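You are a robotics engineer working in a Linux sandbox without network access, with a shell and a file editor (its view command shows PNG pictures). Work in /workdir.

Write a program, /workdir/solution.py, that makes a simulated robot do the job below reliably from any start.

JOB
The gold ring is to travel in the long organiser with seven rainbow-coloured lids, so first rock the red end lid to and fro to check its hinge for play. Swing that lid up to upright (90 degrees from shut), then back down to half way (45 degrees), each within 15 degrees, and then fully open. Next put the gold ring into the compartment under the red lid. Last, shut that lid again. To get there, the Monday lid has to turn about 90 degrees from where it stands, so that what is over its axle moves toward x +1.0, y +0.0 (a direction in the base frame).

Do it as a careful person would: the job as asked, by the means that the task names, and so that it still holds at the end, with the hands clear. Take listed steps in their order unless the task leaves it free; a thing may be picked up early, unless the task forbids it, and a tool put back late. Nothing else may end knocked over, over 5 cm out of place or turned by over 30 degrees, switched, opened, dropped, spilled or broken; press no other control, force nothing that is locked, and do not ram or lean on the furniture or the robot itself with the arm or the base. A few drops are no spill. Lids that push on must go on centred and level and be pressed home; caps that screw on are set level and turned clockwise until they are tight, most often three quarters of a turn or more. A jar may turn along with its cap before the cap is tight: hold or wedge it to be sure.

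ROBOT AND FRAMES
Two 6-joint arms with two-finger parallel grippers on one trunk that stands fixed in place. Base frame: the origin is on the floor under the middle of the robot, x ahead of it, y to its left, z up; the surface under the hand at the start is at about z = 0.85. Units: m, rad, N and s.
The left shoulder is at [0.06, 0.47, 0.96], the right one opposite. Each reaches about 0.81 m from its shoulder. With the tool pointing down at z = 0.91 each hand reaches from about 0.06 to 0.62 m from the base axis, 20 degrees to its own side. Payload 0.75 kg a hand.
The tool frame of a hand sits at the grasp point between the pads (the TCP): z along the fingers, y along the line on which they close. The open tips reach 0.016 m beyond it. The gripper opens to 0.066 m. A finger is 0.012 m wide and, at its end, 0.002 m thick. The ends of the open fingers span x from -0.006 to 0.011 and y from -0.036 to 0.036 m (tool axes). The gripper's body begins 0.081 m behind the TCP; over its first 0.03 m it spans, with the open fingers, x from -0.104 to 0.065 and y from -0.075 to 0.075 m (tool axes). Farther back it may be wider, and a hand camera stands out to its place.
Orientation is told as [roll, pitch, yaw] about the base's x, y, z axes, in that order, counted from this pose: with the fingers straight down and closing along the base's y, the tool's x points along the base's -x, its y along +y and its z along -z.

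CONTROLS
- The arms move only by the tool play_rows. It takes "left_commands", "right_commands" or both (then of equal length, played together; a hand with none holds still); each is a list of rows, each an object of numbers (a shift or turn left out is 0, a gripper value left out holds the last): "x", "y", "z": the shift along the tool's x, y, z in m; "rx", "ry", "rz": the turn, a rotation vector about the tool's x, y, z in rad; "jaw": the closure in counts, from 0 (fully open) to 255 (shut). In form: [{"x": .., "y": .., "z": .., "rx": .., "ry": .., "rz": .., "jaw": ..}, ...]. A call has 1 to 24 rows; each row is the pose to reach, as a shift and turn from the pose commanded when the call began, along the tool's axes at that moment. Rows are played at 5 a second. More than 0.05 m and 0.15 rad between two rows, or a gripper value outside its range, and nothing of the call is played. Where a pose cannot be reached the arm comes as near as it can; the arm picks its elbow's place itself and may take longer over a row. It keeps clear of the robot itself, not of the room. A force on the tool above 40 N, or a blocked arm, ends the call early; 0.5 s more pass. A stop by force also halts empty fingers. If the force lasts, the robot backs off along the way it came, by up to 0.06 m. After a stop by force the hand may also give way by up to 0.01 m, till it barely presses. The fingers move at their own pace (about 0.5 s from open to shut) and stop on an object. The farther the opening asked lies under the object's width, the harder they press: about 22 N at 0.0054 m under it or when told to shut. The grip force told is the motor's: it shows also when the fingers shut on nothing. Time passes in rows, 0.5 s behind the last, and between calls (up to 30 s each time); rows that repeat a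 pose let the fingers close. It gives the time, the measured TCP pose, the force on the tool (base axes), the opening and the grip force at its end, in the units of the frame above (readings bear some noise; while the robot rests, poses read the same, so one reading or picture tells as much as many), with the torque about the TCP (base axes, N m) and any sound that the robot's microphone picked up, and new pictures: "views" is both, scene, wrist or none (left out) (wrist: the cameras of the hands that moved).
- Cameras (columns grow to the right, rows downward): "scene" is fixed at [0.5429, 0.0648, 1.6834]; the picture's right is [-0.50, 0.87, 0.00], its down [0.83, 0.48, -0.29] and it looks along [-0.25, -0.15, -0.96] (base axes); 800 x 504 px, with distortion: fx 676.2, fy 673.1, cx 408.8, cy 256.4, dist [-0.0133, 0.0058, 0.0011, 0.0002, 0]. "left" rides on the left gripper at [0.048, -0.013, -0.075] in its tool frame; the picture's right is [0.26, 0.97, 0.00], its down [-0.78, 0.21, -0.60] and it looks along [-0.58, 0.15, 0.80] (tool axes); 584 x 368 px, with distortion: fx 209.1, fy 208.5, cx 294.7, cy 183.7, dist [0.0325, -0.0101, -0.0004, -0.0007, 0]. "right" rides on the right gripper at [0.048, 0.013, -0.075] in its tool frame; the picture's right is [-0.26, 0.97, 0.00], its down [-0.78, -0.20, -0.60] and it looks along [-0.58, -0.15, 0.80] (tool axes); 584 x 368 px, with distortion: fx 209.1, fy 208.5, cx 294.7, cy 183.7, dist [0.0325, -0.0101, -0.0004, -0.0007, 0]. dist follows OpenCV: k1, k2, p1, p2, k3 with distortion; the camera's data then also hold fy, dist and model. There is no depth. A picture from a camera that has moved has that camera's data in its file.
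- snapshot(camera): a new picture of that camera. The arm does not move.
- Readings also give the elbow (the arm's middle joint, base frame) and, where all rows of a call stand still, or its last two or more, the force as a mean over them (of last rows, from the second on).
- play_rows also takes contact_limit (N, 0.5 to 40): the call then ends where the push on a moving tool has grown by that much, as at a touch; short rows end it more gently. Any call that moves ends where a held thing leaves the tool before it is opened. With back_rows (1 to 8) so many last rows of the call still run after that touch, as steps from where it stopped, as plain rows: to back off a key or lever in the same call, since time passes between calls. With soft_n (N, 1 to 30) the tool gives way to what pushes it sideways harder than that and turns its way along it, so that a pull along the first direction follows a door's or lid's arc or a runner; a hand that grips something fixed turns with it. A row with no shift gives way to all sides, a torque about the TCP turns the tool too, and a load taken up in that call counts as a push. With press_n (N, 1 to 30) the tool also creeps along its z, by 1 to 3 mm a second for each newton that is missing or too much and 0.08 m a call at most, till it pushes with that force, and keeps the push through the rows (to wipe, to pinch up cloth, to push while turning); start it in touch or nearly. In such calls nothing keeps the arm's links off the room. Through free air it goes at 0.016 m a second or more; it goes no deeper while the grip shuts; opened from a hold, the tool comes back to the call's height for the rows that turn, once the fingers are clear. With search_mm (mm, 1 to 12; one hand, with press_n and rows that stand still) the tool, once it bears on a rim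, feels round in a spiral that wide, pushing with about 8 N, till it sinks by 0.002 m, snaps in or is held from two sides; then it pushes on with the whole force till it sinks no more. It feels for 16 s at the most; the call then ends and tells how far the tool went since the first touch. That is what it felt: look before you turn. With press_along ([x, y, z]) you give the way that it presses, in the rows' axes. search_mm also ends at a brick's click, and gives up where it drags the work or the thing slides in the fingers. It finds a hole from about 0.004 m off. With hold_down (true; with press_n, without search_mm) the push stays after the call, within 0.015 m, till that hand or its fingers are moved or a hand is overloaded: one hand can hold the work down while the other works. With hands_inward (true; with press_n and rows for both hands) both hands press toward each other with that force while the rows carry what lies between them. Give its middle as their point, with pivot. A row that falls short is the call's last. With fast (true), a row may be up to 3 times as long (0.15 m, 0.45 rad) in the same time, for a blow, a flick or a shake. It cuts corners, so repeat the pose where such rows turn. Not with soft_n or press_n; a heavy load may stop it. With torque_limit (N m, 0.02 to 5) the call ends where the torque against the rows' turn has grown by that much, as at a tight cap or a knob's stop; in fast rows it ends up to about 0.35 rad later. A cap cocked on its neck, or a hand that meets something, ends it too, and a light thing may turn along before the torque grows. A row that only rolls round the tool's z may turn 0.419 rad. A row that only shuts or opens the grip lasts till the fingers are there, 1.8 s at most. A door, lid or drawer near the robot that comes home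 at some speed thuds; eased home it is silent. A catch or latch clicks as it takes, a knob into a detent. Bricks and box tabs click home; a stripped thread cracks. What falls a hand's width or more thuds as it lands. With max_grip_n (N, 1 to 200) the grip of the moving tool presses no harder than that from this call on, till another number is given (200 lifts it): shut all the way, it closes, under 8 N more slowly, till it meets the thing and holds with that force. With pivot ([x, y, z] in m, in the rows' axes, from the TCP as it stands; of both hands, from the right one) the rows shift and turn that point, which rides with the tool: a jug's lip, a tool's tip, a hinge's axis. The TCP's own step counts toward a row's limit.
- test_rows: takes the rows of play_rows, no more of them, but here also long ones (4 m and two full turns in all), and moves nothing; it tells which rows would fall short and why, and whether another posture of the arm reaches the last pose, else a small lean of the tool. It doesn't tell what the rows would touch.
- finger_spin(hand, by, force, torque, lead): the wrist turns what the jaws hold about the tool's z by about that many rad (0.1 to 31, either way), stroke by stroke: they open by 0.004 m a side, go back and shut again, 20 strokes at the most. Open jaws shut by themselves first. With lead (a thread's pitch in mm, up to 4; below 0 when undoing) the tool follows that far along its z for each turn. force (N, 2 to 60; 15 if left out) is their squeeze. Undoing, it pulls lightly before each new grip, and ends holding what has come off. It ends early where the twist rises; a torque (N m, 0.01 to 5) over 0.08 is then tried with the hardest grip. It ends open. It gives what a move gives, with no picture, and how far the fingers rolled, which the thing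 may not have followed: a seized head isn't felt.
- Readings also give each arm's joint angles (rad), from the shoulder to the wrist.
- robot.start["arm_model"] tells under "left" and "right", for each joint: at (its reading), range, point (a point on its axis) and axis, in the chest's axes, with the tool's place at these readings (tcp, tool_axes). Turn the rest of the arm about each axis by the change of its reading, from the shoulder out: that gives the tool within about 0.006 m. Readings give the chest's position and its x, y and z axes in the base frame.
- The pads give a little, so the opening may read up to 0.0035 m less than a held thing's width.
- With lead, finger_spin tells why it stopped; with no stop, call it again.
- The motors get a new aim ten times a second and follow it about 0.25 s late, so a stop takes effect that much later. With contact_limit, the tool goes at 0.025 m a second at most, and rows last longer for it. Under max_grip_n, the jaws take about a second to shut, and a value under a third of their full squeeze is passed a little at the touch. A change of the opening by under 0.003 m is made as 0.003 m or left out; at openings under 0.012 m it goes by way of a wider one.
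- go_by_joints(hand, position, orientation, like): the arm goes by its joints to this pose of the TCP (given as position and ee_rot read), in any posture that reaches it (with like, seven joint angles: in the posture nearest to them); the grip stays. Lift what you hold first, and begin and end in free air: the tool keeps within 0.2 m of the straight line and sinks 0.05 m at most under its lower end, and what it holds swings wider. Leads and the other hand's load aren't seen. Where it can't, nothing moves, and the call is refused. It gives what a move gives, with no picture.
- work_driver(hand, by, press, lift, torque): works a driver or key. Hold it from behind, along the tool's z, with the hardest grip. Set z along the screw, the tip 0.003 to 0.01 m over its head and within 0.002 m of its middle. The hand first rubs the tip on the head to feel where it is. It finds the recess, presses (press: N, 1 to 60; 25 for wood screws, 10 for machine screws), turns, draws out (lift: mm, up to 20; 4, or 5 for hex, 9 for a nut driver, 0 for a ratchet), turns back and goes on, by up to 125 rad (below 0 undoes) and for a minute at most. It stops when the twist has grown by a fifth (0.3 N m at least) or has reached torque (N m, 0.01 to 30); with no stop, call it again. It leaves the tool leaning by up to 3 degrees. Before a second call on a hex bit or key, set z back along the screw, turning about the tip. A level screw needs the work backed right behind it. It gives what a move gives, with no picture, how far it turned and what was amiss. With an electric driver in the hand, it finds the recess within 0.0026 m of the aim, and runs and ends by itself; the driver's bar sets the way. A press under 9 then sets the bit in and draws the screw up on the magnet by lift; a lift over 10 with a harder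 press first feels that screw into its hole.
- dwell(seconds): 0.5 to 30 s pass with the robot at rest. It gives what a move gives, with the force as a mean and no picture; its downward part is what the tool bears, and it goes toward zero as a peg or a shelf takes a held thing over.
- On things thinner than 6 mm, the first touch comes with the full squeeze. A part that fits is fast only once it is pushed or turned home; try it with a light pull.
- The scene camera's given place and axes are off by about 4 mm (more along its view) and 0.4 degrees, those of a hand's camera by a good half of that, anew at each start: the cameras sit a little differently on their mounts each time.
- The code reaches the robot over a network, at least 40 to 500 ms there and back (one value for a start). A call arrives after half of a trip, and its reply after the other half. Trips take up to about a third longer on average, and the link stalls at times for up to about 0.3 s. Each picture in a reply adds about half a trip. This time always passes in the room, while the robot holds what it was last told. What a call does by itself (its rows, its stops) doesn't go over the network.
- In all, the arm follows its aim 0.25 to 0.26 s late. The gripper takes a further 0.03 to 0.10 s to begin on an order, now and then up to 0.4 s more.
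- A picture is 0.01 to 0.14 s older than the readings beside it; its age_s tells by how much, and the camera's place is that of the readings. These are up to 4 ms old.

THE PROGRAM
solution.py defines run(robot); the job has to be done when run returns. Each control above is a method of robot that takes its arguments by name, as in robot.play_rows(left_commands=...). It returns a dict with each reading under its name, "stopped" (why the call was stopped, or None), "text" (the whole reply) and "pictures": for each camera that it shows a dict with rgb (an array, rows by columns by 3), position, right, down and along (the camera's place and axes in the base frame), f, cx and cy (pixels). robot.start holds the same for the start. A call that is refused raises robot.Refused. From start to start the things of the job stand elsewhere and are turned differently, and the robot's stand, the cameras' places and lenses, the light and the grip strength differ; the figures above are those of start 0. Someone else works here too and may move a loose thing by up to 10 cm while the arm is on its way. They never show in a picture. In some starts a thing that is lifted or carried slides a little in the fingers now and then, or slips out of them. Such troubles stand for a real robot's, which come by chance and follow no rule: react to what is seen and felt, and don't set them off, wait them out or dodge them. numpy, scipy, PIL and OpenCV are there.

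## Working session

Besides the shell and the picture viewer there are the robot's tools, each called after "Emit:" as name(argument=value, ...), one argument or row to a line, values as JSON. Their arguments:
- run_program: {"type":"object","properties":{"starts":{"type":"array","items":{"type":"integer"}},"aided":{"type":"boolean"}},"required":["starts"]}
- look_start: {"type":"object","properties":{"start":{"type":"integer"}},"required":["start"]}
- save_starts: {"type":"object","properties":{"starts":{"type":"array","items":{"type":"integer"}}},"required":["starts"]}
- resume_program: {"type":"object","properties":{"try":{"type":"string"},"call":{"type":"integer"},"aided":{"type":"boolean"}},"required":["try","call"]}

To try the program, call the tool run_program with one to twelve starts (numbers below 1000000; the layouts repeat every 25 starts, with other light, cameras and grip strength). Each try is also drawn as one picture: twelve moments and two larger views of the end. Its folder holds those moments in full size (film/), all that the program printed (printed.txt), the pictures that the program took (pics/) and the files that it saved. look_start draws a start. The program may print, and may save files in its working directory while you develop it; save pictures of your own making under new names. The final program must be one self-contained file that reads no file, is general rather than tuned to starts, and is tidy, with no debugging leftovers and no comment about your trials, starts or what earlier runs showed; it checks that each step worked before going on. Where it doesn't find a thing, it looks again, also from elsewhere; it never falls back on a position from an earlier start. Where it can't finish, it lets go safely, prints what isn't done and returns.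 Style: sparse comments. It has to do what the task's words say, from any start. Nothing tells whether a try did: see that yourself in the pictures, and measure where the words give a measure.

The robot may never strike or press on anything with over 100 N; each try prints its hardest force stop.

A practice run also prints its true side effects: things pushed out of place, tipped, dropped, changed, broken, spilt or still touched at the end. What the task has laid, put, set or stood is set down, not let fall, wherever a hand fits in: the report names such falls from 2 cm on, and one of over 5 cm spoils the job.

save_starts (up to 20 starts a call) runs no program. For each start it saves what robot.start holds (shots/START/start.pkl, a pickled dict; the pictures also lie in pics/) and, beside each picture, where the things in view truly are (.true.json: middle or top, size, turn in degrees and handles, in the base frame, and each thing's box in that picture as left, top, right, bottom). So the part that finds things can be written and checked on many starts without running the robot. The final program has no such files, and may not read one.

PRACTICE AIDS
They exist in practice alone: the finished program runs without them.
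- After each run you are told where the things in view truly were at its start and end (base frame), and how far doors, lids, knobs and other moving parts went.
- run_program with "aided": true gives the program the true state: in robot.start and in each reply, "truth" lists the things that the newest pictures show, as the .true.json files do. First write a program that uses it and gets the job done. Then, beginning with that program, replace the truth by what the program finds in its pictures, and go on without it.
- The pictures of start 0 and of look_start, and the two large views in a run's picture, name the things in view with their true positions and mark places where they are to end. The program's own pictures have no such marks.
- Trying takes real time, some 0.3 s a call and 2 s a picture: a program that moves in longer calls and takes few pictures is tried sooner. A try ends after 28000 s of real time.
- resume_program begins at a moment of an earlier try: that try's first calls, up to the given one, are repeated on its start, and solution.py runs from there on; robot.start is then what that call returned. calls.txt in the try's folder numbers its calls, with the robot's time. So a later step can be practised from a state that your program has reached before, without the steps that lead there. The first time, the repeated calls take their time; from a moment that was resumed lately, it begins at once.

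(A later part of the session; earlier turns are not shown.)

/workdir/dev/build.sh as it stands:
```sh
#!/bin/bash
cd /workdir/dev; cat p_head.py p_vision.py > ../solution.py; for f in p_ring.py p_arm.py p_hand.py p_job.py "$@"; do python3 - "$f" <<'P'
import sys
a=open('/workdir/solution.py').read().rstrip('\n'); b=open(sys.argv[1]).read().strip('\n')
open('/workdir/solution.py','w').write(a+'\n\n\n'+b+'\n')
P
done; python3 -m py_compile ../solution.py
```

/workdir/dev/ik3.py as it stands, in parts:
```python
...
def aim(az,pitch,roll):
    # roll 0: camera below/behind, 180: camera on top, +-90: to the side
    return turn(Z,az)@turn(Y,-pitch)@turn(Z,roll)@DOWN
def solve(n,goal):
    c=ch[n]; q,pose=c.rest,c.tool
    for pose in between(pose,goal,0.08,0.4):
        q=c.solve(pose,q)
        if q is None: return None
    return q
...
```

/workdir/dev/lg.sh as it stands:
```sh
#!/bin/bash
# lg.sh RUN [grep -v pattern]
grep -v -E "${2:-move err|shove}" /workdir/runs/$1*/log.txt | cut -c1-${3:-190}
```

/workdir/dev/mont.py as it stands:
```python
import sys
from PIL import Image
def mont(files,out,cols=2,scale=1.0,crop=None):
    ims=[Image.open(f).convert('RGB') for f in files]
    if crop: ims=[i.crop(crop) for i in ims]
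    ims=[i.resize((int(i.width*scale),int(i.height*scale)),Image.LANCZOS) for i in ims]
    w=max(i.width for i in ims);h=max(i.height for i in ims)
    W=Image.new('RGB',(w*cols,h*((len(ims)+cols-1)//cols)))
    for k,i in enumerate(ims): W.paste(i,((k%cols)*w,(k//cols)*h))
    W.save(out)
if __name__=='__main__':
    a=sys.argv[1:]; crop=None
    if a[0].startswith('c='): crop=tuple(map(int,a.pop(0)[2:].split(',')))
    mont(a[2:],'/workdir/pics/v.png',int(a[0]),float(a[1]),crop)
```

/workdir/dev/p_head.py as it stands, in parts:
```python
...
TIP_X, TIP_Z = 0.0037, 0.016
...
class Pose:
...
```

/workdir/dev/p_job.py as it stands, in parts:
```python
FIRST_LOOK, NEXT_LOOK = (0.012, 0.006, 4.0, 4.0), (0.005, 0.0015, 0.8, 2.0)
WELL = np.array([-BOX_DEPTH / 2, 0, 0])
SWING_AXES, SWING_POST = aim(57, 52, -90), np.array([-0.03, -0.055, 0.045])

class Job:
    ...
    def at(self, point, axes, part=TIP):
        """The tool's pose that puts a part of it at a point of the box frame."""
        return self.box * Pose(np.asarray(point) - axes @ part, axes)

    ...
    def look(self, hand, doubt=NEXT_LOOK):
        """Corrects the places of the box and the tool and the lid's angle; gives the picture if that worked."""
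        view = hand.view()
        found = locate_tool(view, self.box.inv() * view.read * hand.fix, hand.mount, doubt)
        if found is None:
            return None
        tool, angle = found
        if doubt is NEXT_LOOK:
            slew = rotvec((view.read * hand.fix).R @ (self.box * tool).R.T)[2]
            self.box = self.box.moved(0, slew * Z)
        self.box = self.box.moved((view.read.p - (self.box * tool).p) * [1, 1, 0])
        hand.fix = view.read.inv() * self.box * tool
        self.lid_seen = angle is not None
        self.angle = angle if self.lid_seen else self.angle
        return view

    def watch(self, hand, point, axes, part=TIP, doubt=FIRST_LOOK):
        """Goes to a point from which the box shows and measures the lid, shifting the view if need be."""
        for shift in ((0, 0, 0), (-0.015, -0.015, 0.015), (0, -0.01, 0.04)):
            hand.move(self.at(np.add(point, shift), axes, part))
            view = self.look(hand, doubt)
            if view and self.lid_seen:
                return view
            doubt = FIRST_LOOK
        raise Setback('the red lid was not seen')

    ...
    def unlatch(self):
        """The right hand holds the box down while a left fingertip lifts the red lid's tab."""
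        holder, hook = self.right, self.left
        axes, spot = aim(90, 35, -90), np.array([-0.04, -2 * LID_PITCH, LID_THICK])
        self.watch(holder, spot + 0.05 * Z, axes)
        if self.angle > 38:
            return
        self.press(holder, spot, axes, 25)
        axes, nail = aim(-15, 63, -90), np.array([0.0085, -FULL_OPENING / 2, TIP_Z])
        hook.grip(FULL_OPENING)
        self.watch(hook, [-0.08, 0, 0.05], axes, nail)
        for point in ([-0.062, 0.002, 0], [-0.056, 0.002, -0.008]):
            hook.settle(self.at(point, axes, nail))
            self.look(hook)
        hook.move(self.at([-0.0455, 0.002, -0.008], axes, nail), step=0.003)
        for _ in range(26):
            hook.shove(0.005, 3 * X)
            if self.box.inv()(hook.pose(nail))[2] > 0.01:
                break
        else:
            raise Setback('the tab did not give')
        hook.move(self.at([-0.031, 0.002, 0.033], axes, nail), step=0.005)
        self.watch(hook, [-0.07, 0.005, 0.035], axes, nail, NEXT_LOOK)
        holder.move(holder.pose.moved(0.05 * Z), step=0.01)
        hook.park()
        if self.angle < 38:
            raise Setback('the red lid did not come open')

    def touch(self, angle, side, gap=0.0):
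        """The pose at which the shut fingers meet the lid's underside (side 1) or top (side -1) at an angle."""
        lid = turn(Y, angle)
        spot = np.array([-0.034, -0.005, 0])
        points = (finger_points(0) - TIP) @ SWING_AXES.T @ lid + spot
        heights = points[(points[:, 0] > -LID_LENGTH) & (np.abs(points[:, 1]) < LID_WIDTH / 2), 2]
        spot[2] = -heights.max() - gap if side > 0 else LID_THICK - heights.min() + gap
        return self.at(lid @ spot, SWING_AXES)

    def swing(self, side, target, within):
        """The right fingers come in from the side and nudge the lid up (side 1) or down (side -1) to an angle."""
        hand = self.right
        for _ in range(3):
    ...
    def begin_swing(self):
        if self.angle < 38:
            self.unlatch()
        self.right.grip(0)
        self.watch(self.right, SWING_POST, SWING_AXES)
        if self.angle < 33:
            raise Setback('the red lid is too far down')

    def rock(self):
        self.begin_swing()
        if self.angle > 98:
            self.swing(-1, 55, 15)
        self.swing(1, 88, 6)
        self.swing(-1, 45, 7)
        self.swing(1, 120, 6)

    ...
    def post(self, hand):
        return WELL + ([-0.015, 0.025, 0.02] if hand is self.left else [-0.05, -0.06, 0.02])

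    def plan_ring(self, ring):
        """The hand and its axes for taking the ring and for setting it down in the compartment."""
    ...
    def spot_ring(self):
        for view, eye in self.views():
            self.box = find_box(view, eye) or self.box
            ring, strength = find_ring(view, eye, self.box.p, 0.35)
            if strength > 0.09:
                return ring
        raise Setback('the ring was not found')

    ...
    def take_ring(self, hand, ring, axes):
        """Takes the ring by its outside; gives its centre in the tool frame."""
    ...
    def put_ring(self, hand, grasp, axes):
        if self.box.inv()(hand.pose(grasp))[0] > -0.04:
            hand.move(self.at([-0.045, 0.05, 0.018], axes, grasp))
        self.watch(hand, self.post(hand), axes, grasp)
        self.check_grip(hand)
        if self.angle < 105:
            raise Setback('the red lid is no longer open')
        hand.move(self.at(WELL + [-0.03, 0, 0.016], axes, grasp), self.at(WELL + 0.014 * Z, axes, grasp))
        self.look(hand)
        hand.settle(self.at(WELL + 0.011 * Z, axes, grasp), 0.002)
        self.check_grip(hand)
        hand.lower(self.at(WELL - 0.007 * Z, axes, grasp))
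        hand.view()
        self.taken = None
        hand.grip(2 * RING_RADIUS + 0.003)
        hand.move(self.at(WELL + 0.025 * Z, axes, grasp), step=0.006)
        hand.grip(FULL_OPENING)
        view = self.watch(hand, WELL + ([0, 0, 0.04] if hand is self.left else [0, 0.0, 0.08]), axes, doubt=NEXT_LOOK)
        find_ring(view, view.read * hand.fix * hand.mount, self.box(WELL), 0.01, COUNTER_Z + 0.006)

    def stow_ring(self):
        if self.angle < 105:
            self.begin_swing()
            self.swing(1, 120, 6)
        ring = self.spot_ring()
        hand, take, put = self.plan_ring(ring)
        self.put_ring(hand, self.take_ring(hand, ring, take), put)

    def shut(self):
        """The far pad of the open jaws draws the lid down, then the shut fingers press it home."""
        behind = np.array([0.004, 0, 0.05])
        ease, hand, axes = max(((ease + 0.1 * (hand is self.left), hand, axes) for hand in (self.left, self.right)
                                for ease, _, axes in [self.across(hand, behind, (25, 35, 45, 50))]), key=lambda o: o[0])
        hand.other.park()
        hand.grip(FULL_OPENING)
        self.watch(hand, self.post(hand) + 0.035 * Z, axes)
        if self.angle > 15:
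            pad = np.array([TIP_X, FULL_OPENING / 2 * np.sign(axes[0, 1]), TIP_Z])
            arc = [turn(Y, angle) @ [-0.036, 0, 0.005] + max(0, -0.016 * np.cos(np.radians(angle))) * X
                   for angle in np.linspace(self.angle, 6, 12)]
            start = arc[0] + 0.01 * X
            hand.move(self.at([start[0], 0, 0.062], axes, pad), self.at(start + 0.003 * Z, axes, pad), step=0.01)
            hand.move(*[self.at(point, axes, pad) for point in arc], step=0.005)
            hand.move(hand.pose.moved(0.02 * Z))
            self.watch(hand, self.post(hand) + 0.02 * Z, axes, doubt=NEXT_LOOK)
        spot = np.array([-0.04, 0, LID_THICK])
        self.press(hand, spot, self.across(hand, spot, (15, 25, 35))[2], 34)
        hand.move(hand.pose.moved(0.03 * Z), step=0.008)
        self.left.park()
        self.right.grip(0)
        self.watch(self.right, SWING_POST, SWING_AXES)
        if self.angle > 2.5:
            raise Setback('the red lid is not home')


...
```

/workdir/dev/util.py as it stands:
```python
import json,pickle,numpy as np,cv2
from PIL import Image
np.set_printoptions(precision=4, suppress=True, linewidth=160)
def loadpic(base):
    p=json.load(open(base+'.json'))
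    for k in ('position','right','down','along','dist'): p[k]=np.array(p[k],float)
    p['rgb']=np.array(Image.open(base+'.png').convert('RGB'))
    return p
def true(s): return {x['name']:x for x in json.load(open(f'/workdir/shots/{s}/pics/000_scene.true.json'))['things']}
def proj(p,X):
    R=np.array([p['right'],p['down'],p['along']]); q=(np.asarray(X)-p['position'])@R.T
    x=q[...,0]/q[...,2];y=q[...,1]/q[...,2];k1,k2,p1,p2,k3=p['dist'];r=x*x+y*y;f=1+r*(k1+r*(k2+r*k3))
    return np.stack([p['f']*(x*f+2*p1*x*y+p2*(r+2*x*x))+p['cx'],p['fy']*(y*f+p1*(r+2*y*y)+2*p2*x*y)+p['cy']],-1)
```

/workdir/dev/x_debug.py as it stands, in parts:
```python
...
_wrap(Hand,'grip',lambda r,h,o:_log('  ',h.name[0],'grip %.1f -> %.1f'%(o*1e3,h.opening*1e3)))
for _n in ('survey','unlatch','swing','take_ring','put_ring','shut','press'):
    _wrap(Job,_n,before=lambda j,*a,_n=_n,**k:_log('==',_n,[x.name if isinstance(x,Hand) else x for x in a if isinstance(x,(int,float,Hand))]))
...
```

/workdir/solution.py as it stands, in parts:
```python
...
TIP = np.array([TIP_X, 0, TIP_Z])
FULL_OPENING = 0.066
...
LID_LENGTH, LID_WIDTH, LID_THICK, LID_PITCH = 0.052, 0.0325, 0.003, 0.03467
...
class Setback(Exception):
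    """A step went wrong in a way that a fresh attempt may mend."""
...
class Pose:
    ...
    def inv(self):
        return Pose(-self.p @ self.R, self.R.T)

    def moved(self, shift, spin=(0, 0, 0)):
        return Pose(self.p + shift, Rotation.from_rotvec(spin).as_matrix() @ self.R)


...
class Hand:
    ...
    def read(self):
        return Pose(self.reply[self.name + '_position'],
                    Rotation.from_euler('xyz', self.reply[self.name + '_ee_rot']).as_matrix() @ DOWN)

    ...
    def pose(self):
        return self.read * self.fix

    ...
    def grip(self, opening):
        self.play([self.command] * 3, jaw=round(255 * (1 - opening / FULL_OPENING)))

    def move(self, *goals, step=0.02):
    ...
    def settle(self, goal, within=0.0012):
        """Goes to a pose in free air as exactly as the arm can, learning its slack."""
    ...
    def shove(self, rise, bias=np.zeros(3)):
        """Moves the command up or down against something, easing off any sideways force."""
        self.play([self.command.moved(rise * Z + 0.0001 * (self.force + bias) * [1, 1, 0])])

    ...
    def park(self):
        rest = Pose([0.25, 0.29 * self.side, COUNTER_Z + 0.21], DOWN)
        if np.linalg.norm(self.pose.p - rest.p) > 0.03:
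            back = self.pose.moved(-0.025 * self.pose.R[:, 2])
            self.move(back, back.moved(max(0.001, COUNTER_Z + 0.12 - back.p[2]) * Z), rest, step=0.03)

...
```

```bash
cd /workdir; awk -F'[][]' '$2<=45' runs/019_start18/log.txt | cut -c1-150; dev/lg.sh 019_start18 | awk -F'[][]' '$2>45' | cut -c1-175 | grep -v grip
```

```text
[2] == survey []
[3]    l move err [-1.6  1.3  4.7] F [  9.  -10.3   7.3] el 1.91
[4]    r move err [-0.8  0.1  4.7] F [ 9.1 10.   6.8] el 1.90
[5] == unlatch []
[6]    r move err [ 0.3 -0.5  0.8] F [-15.5  -9.3  -0.6] el 1.42
[7] look d [-1.1  2.4 -1.9] [-1.6  1.9 -0.7] ang -0.2 good 0.82 T -0.0 [0.503, -0.036, 0.874] (-90.0, 0) ([0.346, -0.13, 0.853], 0)
[7] == press ['right', 25]
[8]    r grip 0.0 -> 0.0
[9]    r move err [-0.3 -0.2 -1.2] F [3.8 1.5 6.2] el 1.51
[10]    r move err [0.3 0.6 5.1] F [-0.6  0.1  9.5] el 1.52
[11]    r shove [ 471.  -112.1  892.1] F [ 1.6 -0.5 14.7]
[12]    r shove [ 472.3 -110.9  891.6] F [ 0.3 -1.8 18.5]
[13]    r shove [ 473.8 -109.5  891.6] F [-0.2 -3.2 21.4]
[14]    r shove [ 474.9 -108.7  891.3] F [ 1.1 -2.7 27.4]
[15]    l grip 66.0 -> 65.9
[16]    l move err [-2.2 -0.1  0.7] F [-9.1 19.   2.1] el 1.31
[17] look d [-6.7 -2.7  0.1] [1.  0.2 0.7] ang 0.3 good 0.71 T -0.0 [0.511, -0.029, 0.874] (-90.0, 0) ([0.346, -0.13, 0.853], 0)
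[18]    l move err [-0.7 -0.   1.4] F [ 2.2 -4.7  5.6] el 1.34
[19]    l move err [ 0.1  0.5 -0.6] F [-10.1  19.7   2.3] el 1.34
[20] look d [ 1.2  0.7 -0.5] [0.3 0.3 0.3] ang 0.5 good 0.55 T -0.0 [0.511, -0.029, 0.874] (-90.0, 0) ([0.346, -0.13, 0.853], 0)
[21]    l move err [-0.6 -1.1 -0.1] F [-9.7 18.4  4. ] el 1.33
[22]    l move err [ 0.4 -0.3 -0.3] F [ 10.2 -23.   -6.6] el 1.33
[23] look d [-0.3 -0.1  0.2] [-0.2  0.2 -0.1] ang 0.6 good 0.62 T -0.0 [0.511, -0.029, 0.874] (-90.0, 0) ([0.346, -0.13, 0.853], 0)
[24]    l move err [-3.1 -1.6 -2.9] F [-11.2  19.1   5.1] el 1.30
[25]    l shove [461.1 -41.  899.1] F [-6.1  9.7  0.2]
[26]    l shove [461.1 -40.6 898.6] F [-0.3  0.1 -3.2]
[27]    l shove [461.5 -39.5 897.5] F [ 1.8 -5.2 -5.6]
[28]    l shove [461.1 -38.  896.6] F [ 0.7  0.7 -6.5]
[29]    l shove [461.7 -37.2 898.4] F [ 1.9 -6.  -8.9]
[30]    l shove [462.  -36.6 901.3] F [-1.6  1.4 -9. ]
[31]    l shove [462.2 -37.3 906. ] F [-2.2  1.4 -8.9]
[32]    l shove [462.2 -37.7 909.2] F [-1.4  2.9 -9.7]
[33]    l shove [461.8 -37.2 909.7] F [  0.8  -1.3 -12. ]
[34]    l shove [461.8 -37.3 910.2] F [ -0.5   1.3 -13.2]
[35]    l shove [461.6 -37.2 910.5] F [ -1.5   0.8 -15.2]
[36]    l shove [461.1 -37.1 910.9] F [  0.   -0.4 -18.2]
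[37]    l shove [460.9 -37.  911.3] F [  0.1  -1.2 -19.7]
[38]    l shove [460.8 -36.9 911.6] F [  0.3  -2.6 -21.6]
[39]    l shove [460.5 -36.9 911.9] F [ -0.9  -0.4 -22.4]
[40]    l shove [460.3 -36.6 912.3] F [ -0.1  -2.3 -24.1]
[41]    l shove [459.9 -36.5 913.1] F [ -3.6   3.3 -25.5]
[42]    l shove [466.6 -39.  961. ] F [-1.1  1.9 -8.5]
[43]    l move err [ 0.1 -0.7 -0.6] F [ 1.2 -5.6  5. ] el 1.23
[44]    l move err [0.7 0.3 0.8] F [ 10.2 -21.2  -5.8] el 1.36
[45] look d [-2.7 -0.9  0.4] [-0.2 -0.3  0.6] ang 1.0 good 0.69 T -0.0 [0.514, -0.03, 0.874] (-91.0, 0) ([0.346, -0.13, 0.853], 0)
[48] !! SETBACK the red lid did not come open
[48] == survey []
[50] == unlatch []
[52] look d [-1.2  2.7 -0.5] [ 0.  -0.2  0.1] ang -0.5 good 0.82 T -0.0 [0.514, -0.03, 0.874] (-91.0, 0) ([0.346, -0.13, 0.853], 0)
[52] == press ['right', 25]
[62] look d [-5.7 -2.   0.2] [ 0.  -0.4  0. ] ang 0.4 good 0.72 T -0.0 [0.52, -0.023, 0.874] (-92.0, 0) ([0.346, -0.13, 0.853], 0)
[67] look d [ 0.6  0.4 -0. ] [0.1 0.6 0.1] ang 0.6 good 0.59 T -0.0 [0.521, -0.023, 0.874] (-92.0, 0) ([0.346, -0.13, 0.853], 0)
[72] look d [-0.4 -0.2 -0.2] [0.2 0.2 0.2] ang 0.5 good 0.65 T -0.0 [0.521, -0.023, 0.874] (-92.0, 0) ([0.346, -0.13, 0.853], 0)
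[94] look d [-2.  -1.1  0.4] [-0.3 -0.3  0.2] ang 0.9 good 0.66 T -0.0 [0.523, -0.023, 0.874] (-92.0, 0) ([0.346, -0.13, 0.853], 0)
[97] !! SETBACK the red lid did not come open
[97] == survey []
[99] == unlatch []
[101] look d [-1.5  2.8 -0.1] [-0.2 -0.  -0.1] ang -0.6 good 0.86 T -0.0 [0.523, -0.023, 0.874] (-92.0, 0) ([0.346, -0.13, 0.853], 0)
[101] == press ['right', 25]
[111] look d [-4.5 -3.4 -0.5] [-0.1 -0.5 -0.1] ang 0.3 good 0.71 T -0.0 [0.529, -0.016, 0.874] (-93.0, 0) ([0.346, -0.13, 0.853], 0)
[115] look d [ 0.5  0.2 -0.1] [0.1 0.3 0.1] ang 0.5 good 0.55 T -0.0 [0.53, -0.015, 0.874] (-93.0, 0) ([0.346, -0.13, 0.853], 0)
[117] look d [-0.1 -0.1  0.5] [0.  0.3 0.1] ang 0.7 good 0.65 T -0.0 [0.53, -0.015, 0.874] (-93.0, 0) ([0.346, -0.13, 0.853], 0)
[140] look d [-3.  -1.4  0.2] [-0.  -0.1  0.9] ang 0.9 good 0.66 T -0.0 [0.533, -0.016, 0.874] (-94.0, 0) ([0.346, -0.13, 0.853], 0)
[143] !! SETBACK the red lid did not come open
[143] == survey []
[145] == unlatch []
[147] look d [-1.4  2.7 -0.4] [ 0.  -0.1 -0.1] ang -0.6 good 0.84 T -0.0 [0.533, -0.016, 0.874] (-94.0, 0) ([0.346, -0.13, 0.853], 0)
[147] == press ['right', 25]
[158] look d [-6.1 -5.  -0.3] [-0.1 -0.5 -0. ] ang 0.3 good 0.73 T -0.0 [0.54, -0.006, 0.874] (-94.0, 0) ([0.346, -0.13, 0.853], 0)
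[160] look d [0.6 0.5 0.2] [0.2 0.5 0.3] ang 0.5 good 0.61 T -0.0 [0.54, -0.006, 0.874] (-94.0, 0) ([0.346, -0.13, 0.853], 0)
[162] look d [ 0.2 -0.4 -0.3] [-0.   0.1 -0.1] ang 0.6 good 0.68 T -0.0 [0.54, -0.006, 0.874] (-94.0, 0) ([0.346, -0.13, 0.853], 0)
[184] look d [-1.3 -0.9  0.4] [-0.3 -0.2  0.1] ang 75.9 good 0.67 T 74.2 [0.542, -0.006, 0.874] (-95.0, 0) ([0.346, -0.13, 0.853], 0)
[190] look d [-3.2 -0.1  1. ] [-0.  -0.1  0.6] ang 73.9 good 0.82 T 74.2 [0.542, -0.006, 0.874] (-95.0, 0) ([0.346, -0.13, 0.853], 0)
[190] == swing [1, 88, 6]
[196] look d [-0.4  0.3 -0.2] [0. 0. 0.] ang 88.9 good 0.81 T 89.2 [0.542, -0.006, 0.874] (-95.0, 0) ([0.346, -0.13, 0.853], 0)
[196] == swing [-1, 45, 7]
[202] look d [ 1.1 -1.2  0.3] [ 0.3 -0.5 -0.4] ang 45.2 good 0.88 T 45.7 [0.541, -0.005, 0.874] (-94.0, 0) ([0.346, -0.13, 0.853], 0)
[202] == swing [1, 120, 6]
[208] look d [-4.1 -1.5 -0.5] [-0.4  0.4  1.5] ang 116.2 good 0.84 T 120.0 [0.547, -0.005, 0.874] (-96.0, 0) ([0.346, -0.13, 0.853], 0)
[210] find_ring (array([ 346., -127.,  853.]), 0.2) T 120.0 [0.547, -0.005, 0.874] (-96.0, 0) ([0.346, -0.13, 0.853], 0)
[210] plan right take [ 17.1  29.6 -94. ] put [ 19.9  61.1 -76.6] ring in box [-188.9 -144.7  -21. ]
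[210] == take_ring ['right']
[213] ring (array([ 348.9, -127.4,  852.2]), 'd', array([ 2.8, -0.4, -0.8]), np.float64(0.34)) T 120.0 [0.547, -0.005, 0.874] (-96.0, 0) ([0.346, -0.13, 0.853], 0)
[216] ring (array([ 349. , -127.4,  851.6]), 'd', array([ 0.1,  0. , -0.6]), np.float64(0.4)) T 120.0 [0.547, -0.005, 0.874] (-96.0, 0) ([0.346, -0.13, 0.853], 0)
[218] ring (array([ 348.7, -126.6,  851.2]), 'd', array([-0.3,  0.8, -0.3]), np.float64(0.58)) T 120.0 [0.547, -0.005, 0.874] (-96.0, 0) ([0.346, -0.13, 0.853], 0)
[220] ring (array([ 348.8, -126.4,  851.2]), 'd', array([ 0.1,  0.2, -0. ]), np.float64(0.6)) T 120.0 [0.547, -0.005, 0.874] (-96.0, 0) ([0.346, -0.13, 0.853], 0)
[222] == put_ring ['right']
[224] look d [-3.9  3.4 -0.3] [0.2 2.9 1.5] ang None good 0.71 T 120.0 [0.547, -0.005, 0.874] (-96.0, 0) ([0.464, -0.055, 0.888], 19)
[226] look d [-0.4 -0.1  0.1] [ 0.1 -0.2 -0.1] ang None good 0.83 T 120.0 [0.547, -0.005, 0.874] (-96.0, 0) ([0.452, -0.071, 0.906], 20)
[228] look d [ 1.4  1.8 -1.5] [-1.  -0.6 -0.8] ang 113.5 good 0.75 T 120.0 [0.547, -0.005, 0.874] (-96.0, 0) ([0.47, -0.069, 0.927], 19)
[230] look d [ 1.1 -1.5 -1.1] [0.2 0.3 0.1] ang 113.4 good 0.67 T 120.0 [0.547, -0.005, 0.874] (-96.0, 0) ([0.525, -0.006, 0.881], 20)
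[242] look FAILED T 120.0 [0.546, -0.004, 0.874] (-96.0, 0) ([0.525, 0.003, 0.856], 0)
[244] look FAILED T 120.0 [0.546, -0.004, 0.874] (-96.0, 0) ([0.525, 0.003, 0.856], 0)
[246] look FAILED T 120.0 [0.546, -0.004, 0.874] (-96.0, 0) ([0.525, 0.003, 0.856], 0)
[246] !! SETBACK the red lid was not seen
[246] == survey []
[249] find_ring (array([527.3,   7.3, 853. ]), 0.24) T 120.0 [0.546, -0.004, 0.874] (-96.0, 0) ([0.525, 0.003, 0.856], 0)
[249] plan left take [ 32.1 -55.7 -76.6] put [ 19.9 -61.1 -76.6] ring in box [-20.7   6.  -21. ]
[249] == take_ring ['left']
[253] ring (array([526.1,  -0.8, 855.6]), 'd', array([-1.2, -8.1,  2.6]), np.float64(0.52)) T 120.0 [0.546, -0.004, 0.874] (-96.0, 0) ([0.525, 0.003, 0.856], 0)
[258] ring (array([525.5,  -0.8, 855.7]), 'd', array([-0.6,  0. ,  0.1]), np.float64(0.22)) T 120.0 [0.546, -0.004, 0.874] (-96.0, 0) ([0.525, 0.003, 0.856], 0)
[263] ring (array([527.7,  -3. , 855.9]), 'd', array([ 2.2, -2.3,  0.2]), np.float64(0.18)) T 120.0 [0.549, -0.007, 0.874] (-96.0, 0) ([0.528, 0.0, 0.856], 0)
[265] ring None T 120.0 [0.555, -0.01, 0.874] (-97.0, 7) ([0.533, -0.003, 0.858], 7)
[267] !! SETBACK the ring is not in the fingers
[267] == survey []
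[271] find_ring (array([527.2,  -2.4, 853. ]), 0.25) T 120.0 [0.545, -0.014, 0.874] (-96.0, 0) ([0.525, -0.007, 0.856], 0)
[271] plan right take [ 32.1  55.7 -76.6] put [ 19.9  61.1 -76.6] ring in box [-20.    6.1 -21. ]
[271] == take_ring ['right']
[274] ring None T 120.0 [0.545, -0.014, 0.874] (-96.0, 0) ([0.525, -0.007, 0.856], 0)
[274] !! SETBACK the ring is not where it was
[274] == survey []
[277] find_ring (array([527.2,  -2.4, 853. ]), 0.24) T 120.0 [0.545, -0.014, 0.874] (-96.0, 0) ([0.525, -0.007, 0.856], 0)
[277] plan right take [ 32.1  55.7 -76.6] put [ 19.9  61.1 -76.6] ring in box [-20.    6.1 -21. ]
[277] == take_ring ['right']
[280] ring None T 120.0 [0.545, -0.014, 0.874] (-96.0, 0) ([0.525, -0.007, 0.856], 0)
[280] !! SETBACK the ring is not where it was
[280] == survey []
[283] find_ring (array([527.2,  -2.4, 853. ]), 0.24) T 120.0 [0.545, -0.014, 0.874] (-96.0, 0) ([0.525, -0.007, 0.856], 0)
[283] plan right take [ 32.1  55.7 -76.6] put [ 19.9  61.1 -76.6] ring in box [-20.    6.1 -21. ]
[283] == take_ring ['right']
[286] ring None T 120.0 [0.545, -0.014, 0.874] (-96.0, 0) ([0.525, -0.007, 0.856], 0)
[286] !! SETBACK the ring is not where it was
```

```bash
cd /workdir/dev; cat > ik4.py <<'E'
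from ik3 import *
for cx,cy in ((.53,-.09),(.53,-.14),(.53,-.19),(.48,-.19),(.43,-.19),(.43,-.09)):
    piv=np.array([cx+.0228+.008,cy+.104+.007,.874]); row=[]
    for az,lean in ((-15,63),(-15,71),(-65,65),(-70,65),(-75,65),(-80,65),(-85,65)):
        R=aim(az,lean,90 if az<-40 else -90); nail=np.array([0.004,0.033*(-1 if R[2,1]>0 else 1),TIP_Z])
        q=solve('left',Pose(piv+[-0.05,0.002,-0.011]-R@nail,R))
        row.append('  --   --  ' if q is None else '%.2f %5.2f '%(q[2],q[4]))
    print(cx,cy,'|'.join(row))
E
python3 ik4.py; cd ..; python3 dev/mont.py 3 0.9 $(ls runs/019_start18/pics/*left.png | sed -n '4,6p') $(ls runs/019_start18/pics/*right.png | sed -n '14,19p')
```

```text
[[-3.0543 -1.8151  0.0349 -3.0543 -1.8326 -3.0543]
 [ 3.0543  1.2217  3.1067  3.0543  2.1991  3.0543]]
0.53 -0.09 1.44  0.62 |1.51  0.71 |1.56  0.47 |1.51  0.55 |1.45  0.64 |1.39  0.74 |1.31  0.83 
0.53 -0.14 1.18  0.68 |1.26  0.73 |1.38  0.38 |1.34  0.48 |1.28  0.58 |1.21  0.68 |1.13  0.78 
0.53 -0.19 0.81  0.78 |0.93  0.77 |1.16  0.31 |1.11  0.42 |1.05  0.53 |0.97  0.63 |0.87  0.75 
0.48 -0.19 1.02  0.81 |1.11  0.84 |1.38  0.27 |1.35  0.36 |1.30  0.46 |1.25  0.56 |1.18  0.66 
0.43 -0.19 1.16  0.87 |1.23  0.92 |1.55  0.26 |1.53  0.33 |1.50  0.41 |1.45  0.50 |1.40  0.59 
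0.43 -0.09 1.69  0.77 |1.75  0.88 |1.92  0.46 |1.89  0.52 |1.85  0.59 |1.80  0.66 |1.75  0.73 
```

View /workdir/pics/v.png

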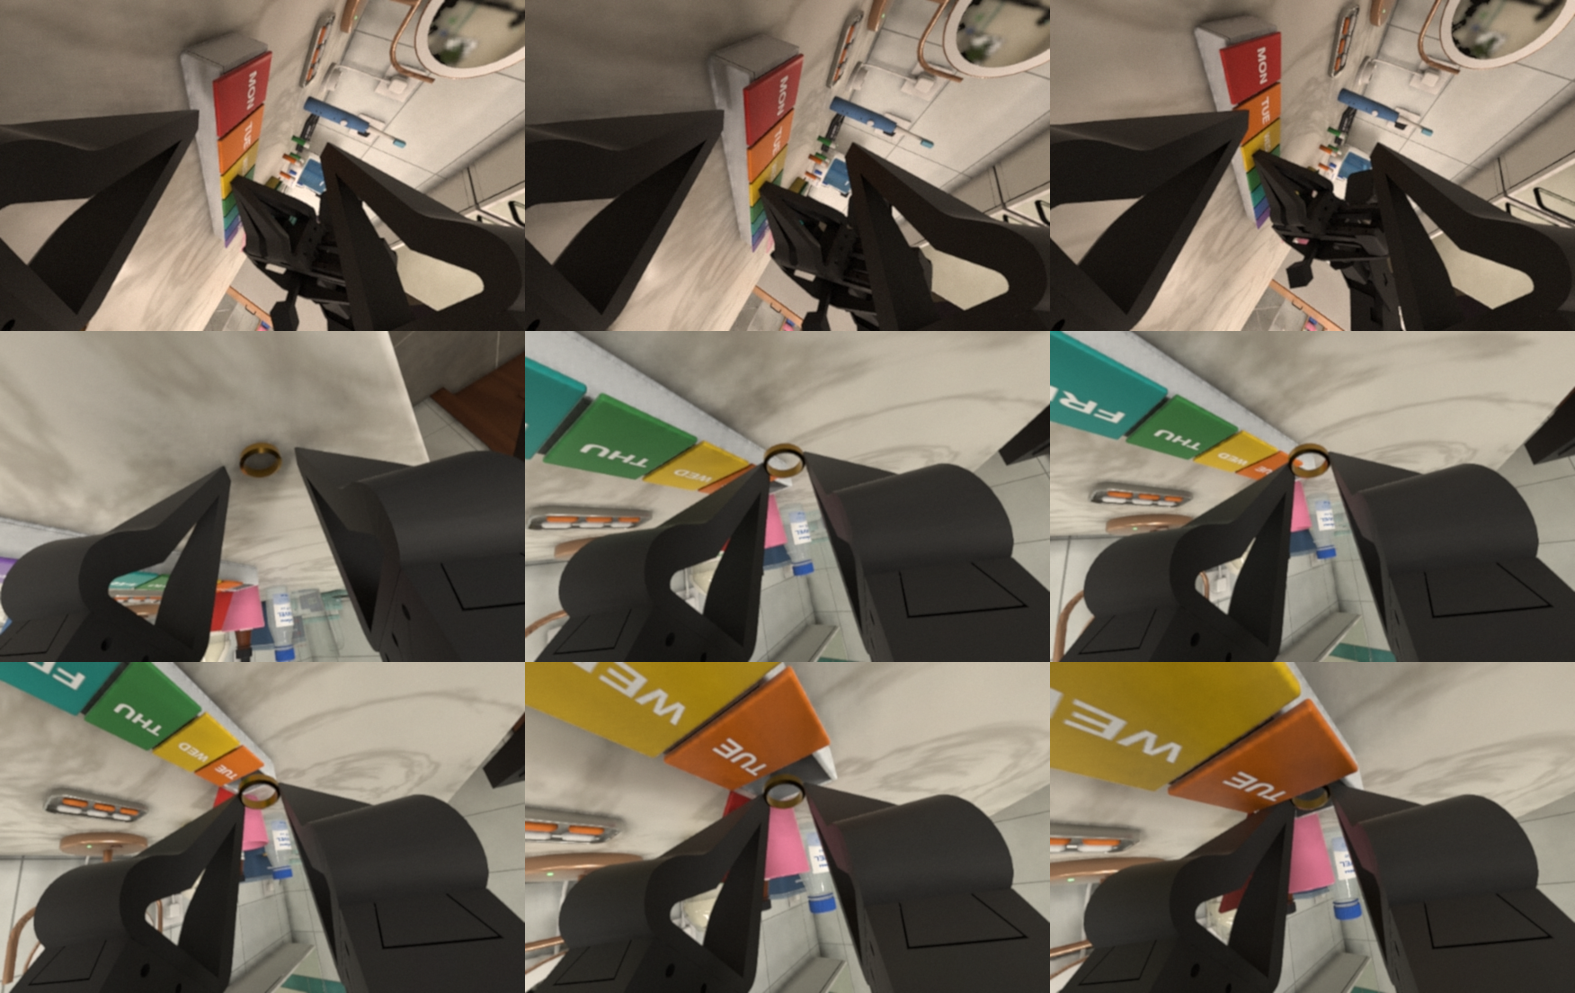

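```bash
cd /workdir/dev; python3 - <<'E'
s=open('p_job.py').read()
a=s.index("        axes, nail = aim(-15"); b=s.index("    def touch(")
s=s[:a]+'''        hook.grip(FULL_OPENING)
        self.watch(hook, HOOK_POST + 0.02 * Z, HOOK_AXES, NAIL)
        for _ in range(4):
            self.lift_tab(hook)
            self.watch(hook, HOOK_POST, HOOK_AXES, NAIL, NEXT_LOOK)
            if self.angle > 38:
                break
        holder.move(holder.pose.moved(0.05 * Z), step=0.01)
        hook.park()
        if self.angle < 38:
            raise Setback('the red lid did not come open')

    def lift_tab(self, hand):
        def nail(x, z):
            return self.at([x, 0.002, z], HOOK_AXES, NAIL)

        hand.settle(nail(-0.064, 0.004), 0.002)
        self.look(hand)
        hand.settle(nail(-0.058, -0.011))
        hand.move(nail(-0.0455, -0.011), step=0.003)
        for _ in range(30):
            hand.shove(0.005, 3 * X)
            height = self.box.inv()(hand.pose(NAIL))[2]
            if height > 0.004:
                break
        else:
            raise Setback('the tab did not give')
        if height < 0.018:
            hand.move(nail(-0.04, 0.013), nail(-0.027, 0.024), step=0.004)

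'''+s[b:]
s=s.replace("SWING_AXES, SWING_POST =","HOOK_AXES, HOOK_POST = aim(-75, 65, 90), np.array([-0.075, 0.02, 0.035])\nNAIL = np.array([-0.0012, FULL_OPENING / 2, TIP_Z])\nSWING_AXES, SWING_POST =")
s=s.replace("def watch(self, hand, point, axes, part=TIP, doubt=FIRST_LOOK):","def watch(self, hand, point, axes, part=TIP, doubt=FIRST_LOOK, lid=True):")
s=s.replace('''            view = self.look(hand, doubt)
            if view and self.lid_seen:
                return view
''','''            if self.look(hand, doubt) and (self.lid_seen or not lid):
                return
''').replace("raise Setback('the red lid was not seen')","raise Setback(f'the {hand.name} camera did not show the organiser')")
s=s.replace("gives the picture if that worked","tells whether that worked").replace("            return None\n        tool, angle","            return False\n        tool, angle").replace("else self.angle\n        return view","else self.angle\n        return True")
s=s.replace("self.watch(hand, self.post(hand), axes, grasp)","self.watch(hand, self.post(hand), axes, grasp, lid=False)")
a=s.index("        hand.grip(FULL_OPENING)\n        view = self.watch"); b=s.index("    def shut(")
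s=s[:a]+'''
    def stow_ring(self):
        for _ in range(3):
            ring = self.spot_ring()
            if (np.abs(self.box.inv()(ring) - WELL)[:2] < [0.015, 0.011]).all():
                return
            if self.angle < 100:
                self.begin_swing()
                self.swing(1, 119, 7)
                continue
            hand, take, put = self.plan_ring(ring)
            self.put_ring(hand, self.take_ring(hand, ring, take), put)
        raise Setback('the ring is not in the compartment')

'''+s[b:]
s=s.replace("self.swing(1, 120, 6)","self.swing(1, 119, 7)").replace("if self.angle < 105:\n            raise","if self.angle < 100:\n            raise")
s=s.replace("self.watch(hand, self.post(hand) + 0.035 * Z, axes)","self.watch(hand, self.post(hand) + 0.035 * Z, axes, lid=False)")
s=s.replace('''        spot = np.array([-0.04, 0, LID_THICK])
        self.press''','''            if self.angle > 30:
                raise Setback('the red lid did not come down')
        spot = np.array([-0.04, 0, LID_THICK])
        self.press''').replace("if self.angle > 15:","if self.angle > 20:")
open('p_job.py','w').write(s)
s=open('x_debug.py').read()
s=s.replace("'unlatch','swing'","'unlatch','lift_tab','swing'")
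open('x_debug.py','w').write(s)
E
./build.sh x_debug.py; python3 -c "
exec(open('/workdir/solution.py').read().split('import pickle')[0]); print(HOOK_AXES@(NAIL-[0,0,0.016]), HOOK_AXES)"
```

```text
[-0.00245048  0.01378177 -0.02990816] [[-9.65925826e-01 -1.09381655e-01  2.34569716e-01]
 [-2.58819045e-01  4.08217894e-01 -8.75426098e-01]
 [-2.01240755e-16 -9.06307787e-01 -4.22618262e-01]]
```

Emit:
run_program(
  starts=[18],
  aided=true,
)

```text
start 18: the program ran to its end; ended at 180 s after 121 calls; force stops 0; side effects: none; picture: runs/020_start18/film.png
truly, at the start (base frame, m): Monday lid middle [0.477, -0.036, 0.876], turned to -0.0 degrees (shut 0.0, open 120.0); gold ring middle [0.346, -0.13, 0.853], turned 153.0 degrees; Monday compartment top [0.48, -0.036, 0.853], turned -90.0 degrees; Friday lid middle [0.477, -0.175, 0.876], turned to -0.0 degrees (shut 0.0, open 120.0); Saturday lid middle [0.477, -0.209, 0.876], turned to -0.0 degrees (shut 0.0, open 120.0); Thursday lid middle [0.477, -0.14, 0.876], turned to -0.0 degrees (shut 0.0, open 120.0); Sunday lid middle [0.477, -0.244, 0.876], turned to -0.0 degrees (shut 0.0, open 120.0); Wednesday lid middle [0.477, -0.105, 0.876], turned to -0.0 degrees (shut 0.0, open 120.0); Tuesday lid middle [0.477, -0.071, 0.876], turned to -0.0 degrees (shut 0.0, open 120.0); weekly pill organiser middle [0.48, -0.14, 0.862], turned -90.0 degrees; travel bottle cap middle [0.61, 0.18, 0.968], turned -80.0 degrees; mixing cup middle [0.6, 0.07, 0.885], turned -90.0 degrees; travel bottle middle [0.61, 0.18, 0.911], turned -80.0 degrees; hand wash bottle pump middle [0.715, 0.08, 1.009], slid to -0.0 (shut 0.0, open 0.012); sponge middle [0.62, -0.36, 0.866]; measuring jug middle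 [0.63, 0.33, 0.922], turned 110.0 degrees
truly, at the end (base frame, m): Monday lid middle [0.493, -0.039, 0.876], turned to -0.0 degrees (shut 0.0, open 120.0); Monday compartment top [0.496, -0.039, 0.853], turned -91.0 degrees; Sunday lid middle [0.49, -0.246, 0.876], turned to -0.0 degrees (shut 0.0, open 120.0); Saturday lid middle [0.491, -0.211, 0.876], turned to -0.0 degrees (shut 0.0, open 120.0); Friday lid middle [0.491, -0.177, 0.876], turned to -0.0 degrees (shut 0.0, open 120.0); Thursday lid middle [0.491, -0.142, 0.876], turned to -0.0 degrees (shut 0.0, open 120.0); weekly pill organiser middle [0.495, -0.142, 0.862], turned -91.0 degrees; Wednesday lid middle [0.492, -0.108, 0.876], turned to -0.0 degrees (shut 0.0, open 120.0); Tuesday lid middle [0.492, -0.073, 0.876], turned to -0.0 degrees (shut 0.0, open 120.0); measuring jug middle [0.63, 0.33, 0.922], turned 110.0 degrees; travel bottle middle [0.61, 0.18, 0.911], turned -80.0 degrees; sponge middle [0.62, -0.36, 0.866]
truly, parts that move: Monday lid turns from 0 (shut) to 120 (open) degrees: -0 at the start, -0 to 120 on the way, -0 at the end; Friday lid turns from 0 (shut) to 120 (open) degrees: -0 at the start, -0 to -0 on the way, -0 at the end; Saturday lid turns from 0 (shut) to 120 (open) degrees: -0 at the start, -0 to -0 on the way, -0 at the end; Thursday lid turns from 0 (shut) to 120 (open) degrees: -0 at the start, -0 to -0 on the way, -0 at the end; Sunday lid turns from 0 (shut) to 120 (open) degrees: -0 at the start, -0 to -0 on the way, -0 at the end; Wednesday lid turns from 0 (shut) to 120 (open) degrees: -0 at the start, -0 to -0 on the way, -0 at the end; Tuesday lid turns from 0 (shut) to 120 (open) degrees: -0 at the start, -0 to -0 on the way, -0 at the end; hand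 wash bottle pump slides from 0 (shut) to 12 (open) mm: -0 at the start, -0 to -0 on the way, -0 at the end
Done.
```

```bash
cd /workdir; awk -F'[][]' '$2>=15 && $2<=48' runs/020_start18/log.txt | cut -c1-150; dev/lg.sh 020_start18 | awk -F'[][]' '$2>48' | cut -c1-175 | grep -v grip
```

```text
[15]    l grip 66.0 -> 65.9
[16]    l move err [-0.7  1.3  1.3] F [-11.3  13.6   2.4] el 1.64
[17] look d [-6.2 -2.6  2.1] [ 0.3 -0.7  0.5] ang 8.4 good 0.76 T -0.0 [0.511, -0.029, 0.874] (-90.0, 0) ([0.346, -0.13, 0.853], 0)
[17] == lift_tab ['left']
[18]    l move err [-1.1  0.2  2.2] F [-14.1  12.    3.7] el 1.55
[19]    l move err [ 0.8 -0.4  0.9] F [-14.2  12.2   4.2] el 1.54
[20] look d [ 1.4 -0.4 -0.1] [-0.   0.6  0.3] ang 0.1 good 0.67 T -0.0 [0.511, -0.029, 0.874] (-90.0, 0) ([0.346, -0.13, 0.853], 0)
[21]    l move err [-0.3 -0.4 -0. ] F [-13.   11.4   5.2] el 1.53
[22]    l move err [-4.1 -0.2 -1. ] F [-21.1  17.6   6.8] el 1.49
[23]    l shove [459.7 -30.8 898.6] F [-4.6  2.7 -0.2]
[24]    l shove [460.  -30.  897.5] F [-1.6  0.1 -2.7]
[25]    l shove [459.3 -29.1 895.9] F [-2.1  1.4 -4.4]
[26]    l shove [459.3 -27.8 894.9] F [ 1.3 -0.6 -8.5]
[27]    l shove [459.1 -27.4 896. ] F [-2.2  1.9 -8.7]
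[28]    l shove [459.4 -27.3 901.7] F [ 0.5 -1.5 -8.7]
[29]    l shove [459.9 -27.3 905.7] F [-1.6  1.2 -8.1]
[30]    l shove [459.7 -26.9 908.2] F [-0.5 -0.2 -9.8]
[31]    l shove [459.6 -26.6 908.4] F [ -0.5   0.1 -11.5]
[32]    l shove [459.5 -25.9 908.6] F [  0.5  -0.6 -13. ]
[33]    l shove [459.5 -25.6 908.8] F [  1.6  -1.6 -16.2]
[34]    l shove [459.5 -25.4 909. ] F [  1.   -2.1 -18.7]
[35]    l shove [459.5 -25.4 909.1] F [ -1.1  -1.4 -21.7]
[36]    l shove [459.6 -25.2 909.1] F [ -2.9  -1.4 -23.5]
[37]    l shove [459.6 -25.2 909. ] F [ -0.6  -1.7 -24.7]
[38]    l shove [459.5 -25.1 909. ] F [ -0.2  -3.3 -26.9]
[39]    l shove [459.6 -25.1 909.5] F [  1.5  -3.7 -26.7]
[40]    l shove [465.1 -28.9 959.5] F [-2.3 -0.6 -8.5]
[41]    l move err [ 1.3  0.9 -0.6] F [ 14.8 -13.2  -5.5] el 1.64
[42] look d [-1.1 -1.3  0.6] [-0.   0.1 -0. ] ang 70.5 good 0.79 T 69.7 [0.511, -0.028, 0.874] (-90.0, 0) ([0.346, -0.13, 0.853], 0)
[43]    r move err [-0.5 -0.1 -1. ] F [-1.2 -0.3 -9.5] el 1.47
[44]    l move err [-1.9  2.   4. ] F [ 9.8 -8.9  5.5] el 1.92
[45]    r grip 0.0 -> 0.0
[46]    r move err [ 0.1 -1.1 -0.1] F [15.5  9.5 -5.6] el 1.84
[47] look d [-3.   0.9  0.7] [ 0.3 -0.3  0.6] ang 69.4 good 0.84 T 69.7 [0.511, -0.028, 0.874] (-90.0, 0) ([0.346, -0.13, 0.853], 0)
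[47] == swing [1, 88, 6]
[48]    r move err [ 0.2 -1.2  2.4] F [-10.6  -9.5   5.7] el 1.78
[53] look d [-0.1  0.1 -0.2] [-0.1 -0.1 -0.1] ang 88.8 good 0.83 T 89.4 [0.511, -0.028, 0.874] (-90.0, 0) ([0.346, -0.13, 0.853], 0)
[53] == swing [-1, 45, 7]
[59] look d [ 1.2 -0.7  0.2] [ 0.4 -0.4 -0.4] ang 43.7 good 0.88 T 44.0 [0.509, -0.026, 0.874] (-90.0, 0) ([0.346, -0.13, 0.853], 0)
[59] == swing [1, 119, 7]
[65] look d [-1.9 -1.7 -0.1] [-0.3  0.3  0.8] ang 116.9 good 0.86 T 120.0 [0.512, -0.026, 0.874] (-91.0, 0) ([0.346, -0.13, 0.853], 0)
[67] find_ring (array([ 346.2, -126.5,  853. ]), 0.2) T 120.0 [0.512, -0.026, 0.874] (-91.0, 0) ([0.346, -0.13, 0.853], 0)
[67] plan right take [ 12.9  22.4 -96.6] put [ 14.4  55.5 -81.9] ring in box [-165.9 -105.8  -21. ]
[67] == take_ring ['right']
[70] ring (array([ 346.9, -126.9,  851.9]), 'd', array([ 0.7, -0.4, -1.1]), np.float64(0.31)) T 120.0 [0.512, -0.026, 0.874] (-91.0, 0) ([0.346, -0.13, 0.853], 0)
[73] ring (array([ 346.5, -126.7,  851.8]), 'd', array([-0.4,  0.2, -0.1]), np.float64(0.4)) T 120.0 [0.512, -0.026, 0.874] (-91.0, 0) ([0.346, -0.13, 0.853], 0)
[75] ring (array([ 346.6, -126.6,  851.5]), 'd', array([ 0.1,  0.1, -0.3]), np.float64(0.51)) T 120.0 [0.512, -0.026, 0.874] (-91.0, 0) ([0.346, -0.13, 0.853], 0)
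[77] ring (array([ 347. , -126.2,  851.7]), 'd', array([0.4, 0.4, 0.2]), np.float64(0.71)) T 120.0 [0.512, -0.026, 0.874] (-91.0, 0) ([0.346, -0.13, 0.853], 0)
[79] == put_ring ['right']
[81] look d [-2.4  2.4 -0.4] [0.6 2.4 1.5] ang None good 0.70 T 120.0 [0.512, -0.026, 0.874] (-91.0, 0) ([0.434, -0.081, 0.889], 19)
[83] look d [ 1.3  0.6 -1.9] [-0.5 -0.  -0.5] ang 113.8 good 0.70 T 120.0 [0.512, -0.026, 0.874] (-91.0, 0) ([0.49, -0.026, 0.881], 19)
[96] find_ring (array([494.2, -18.7, 853. ]), 0.21) T 120.0 [0.512, -0.026, 0.874] (-91.0, 0) ([0.493, -0.023, 0.856], 0)
[96] == shut []
[99] look d [-0.1  6.   1.1] [-0.2  0.2 -0. ] ang 121.2 good 0.76 T 120.0 [0.512, -0.026, 0.874] (-91.0, 0) ([0.493, -0.023, 0.856], 0)
[105] look d [ 1.9 -1.2  0.2] [ 0.4 -0.2 -0.4] ang 8.0 good 0.72 T 4.5 [0.51, -0.026, 0.874] (-90.0, 0) ([0.492, -0.023, 0.856], 0)
[105] == press ['left', 34]
[114]   said heard: click
[120] look d [-12.5  10.2  -1.6] [-2.   0.5  0.1] ang 0.6 good 0.79 T -0.0 [0.519, -0.039, 0.874] (-91.0, 0) ([0.5, -0.035, 0.856], 0)
```

```bash
cd /workdir/dev; cat > sm.py <<'E'
import sys,re,glob,os
for d in sorted(glob.glob(f'/workdir/runs/{sys.argv[1]}_*'),key=lambda d:int(d.split('start')[1])):
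    L=open(d+'/log.txt').read().split('\n'); out=[]; sec=''; pop=0; el=9; Fm=0; sw=[]; last=None; first=None; ring=None; home=0; plan=''
    for i,l in enumerate(L):
        m=re.search(r'== (\w+) (.*)',l)
        if m:
            sec=m[1]+(m[2] if m[1]=='press' else '')
            if m[1]=='swing': sw.append(None)
        m=re.search(r'F \[(.*?)\]',l)
        if m:
            F=[float(x) for x in m[1].split()]; Fm=max(Fm,sum(f*f for f in F)**.5)
            if sec=='lift_tab': pop=max(pop,-F[2])
            if sec.startswith('press') and '34' in sec: home=max(home,F[2]); hh=sec[7]
        m=re.search(r'el ([\d.]+)',l)
        if m: el=min(el,float(m[1]))
        m=re.search(r'T (-?[\d.]+) \[(.*?)\]',l)
        if m:
            p=[float(x) for x in m[2].split(',')]; first=first or p; last=p
            if sec=='swing' and 'look' in l and ' == ' not in l: sw[-1]=float(m[1])
            if sec=='lift_tab' and 'look' in l and float(m[1])>1 and not out: out.append('pop%.0f'%float(m[1]))
            r=re.search(r'\(\[(.*?)\], (\d+)\)',l)
            if r: ring=[float(x) for x in r[1].split(',')]
        elif sec=='swing' and 'look d' in l: sw[-1]='m'+re.search(r'ang (\S+)',l)[1]
        if 'plan' in l: plan+=l.split()[2][0]
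        if 'SETBACK' in l or 'FAILED' in l or 'Error' in l or 'ring None' in l or ('said' in l and 'click' not in l): out.append(l[:70].split(' T ')[0])
    dd='' if not first else 'drag(%.0f,%.0f)'%((last[0]-first[0])*1e3,(last[1]-first[1])*1e3)
    rr='' if not ring else 'ring(%.0f,%.0f,%.0f)'%((ring[0]-last[0]+.0225)*1e3,(ring[1]-last[1])*1e3,ring[2]*1e3)
    print(d.split('start')[1],plan,'popF %.0f homeF %.0f%s Fmax %.0f el %.2f'%(pop,home,hh if home else '',Fm,el),sw,dd,rr,'clicks',sum('click' in l for l in L),out,open(d+'/printed.txt').read().strip().split('\n')[-1])
E
python3 sm.py 020; python3 sm.py 019
```

```text
Traceback (most recent call last):
  File "/workdir/dev/sm.py", line 22, in <module>
    if r: ring=[float(x) for x in r[1].split(',')]
                ~~~~~^^^
ValueError: could not convert string to float: '  853. ])'
Traceback (most recent call last):
  File "/workdir/dev/sm.py", line 22, in <module>
    if r: ring=[float(x) for x in r[1].split(',')]
                ~~~~~^^^
ValueError: could not convert string to float: ' 853. ])'
```

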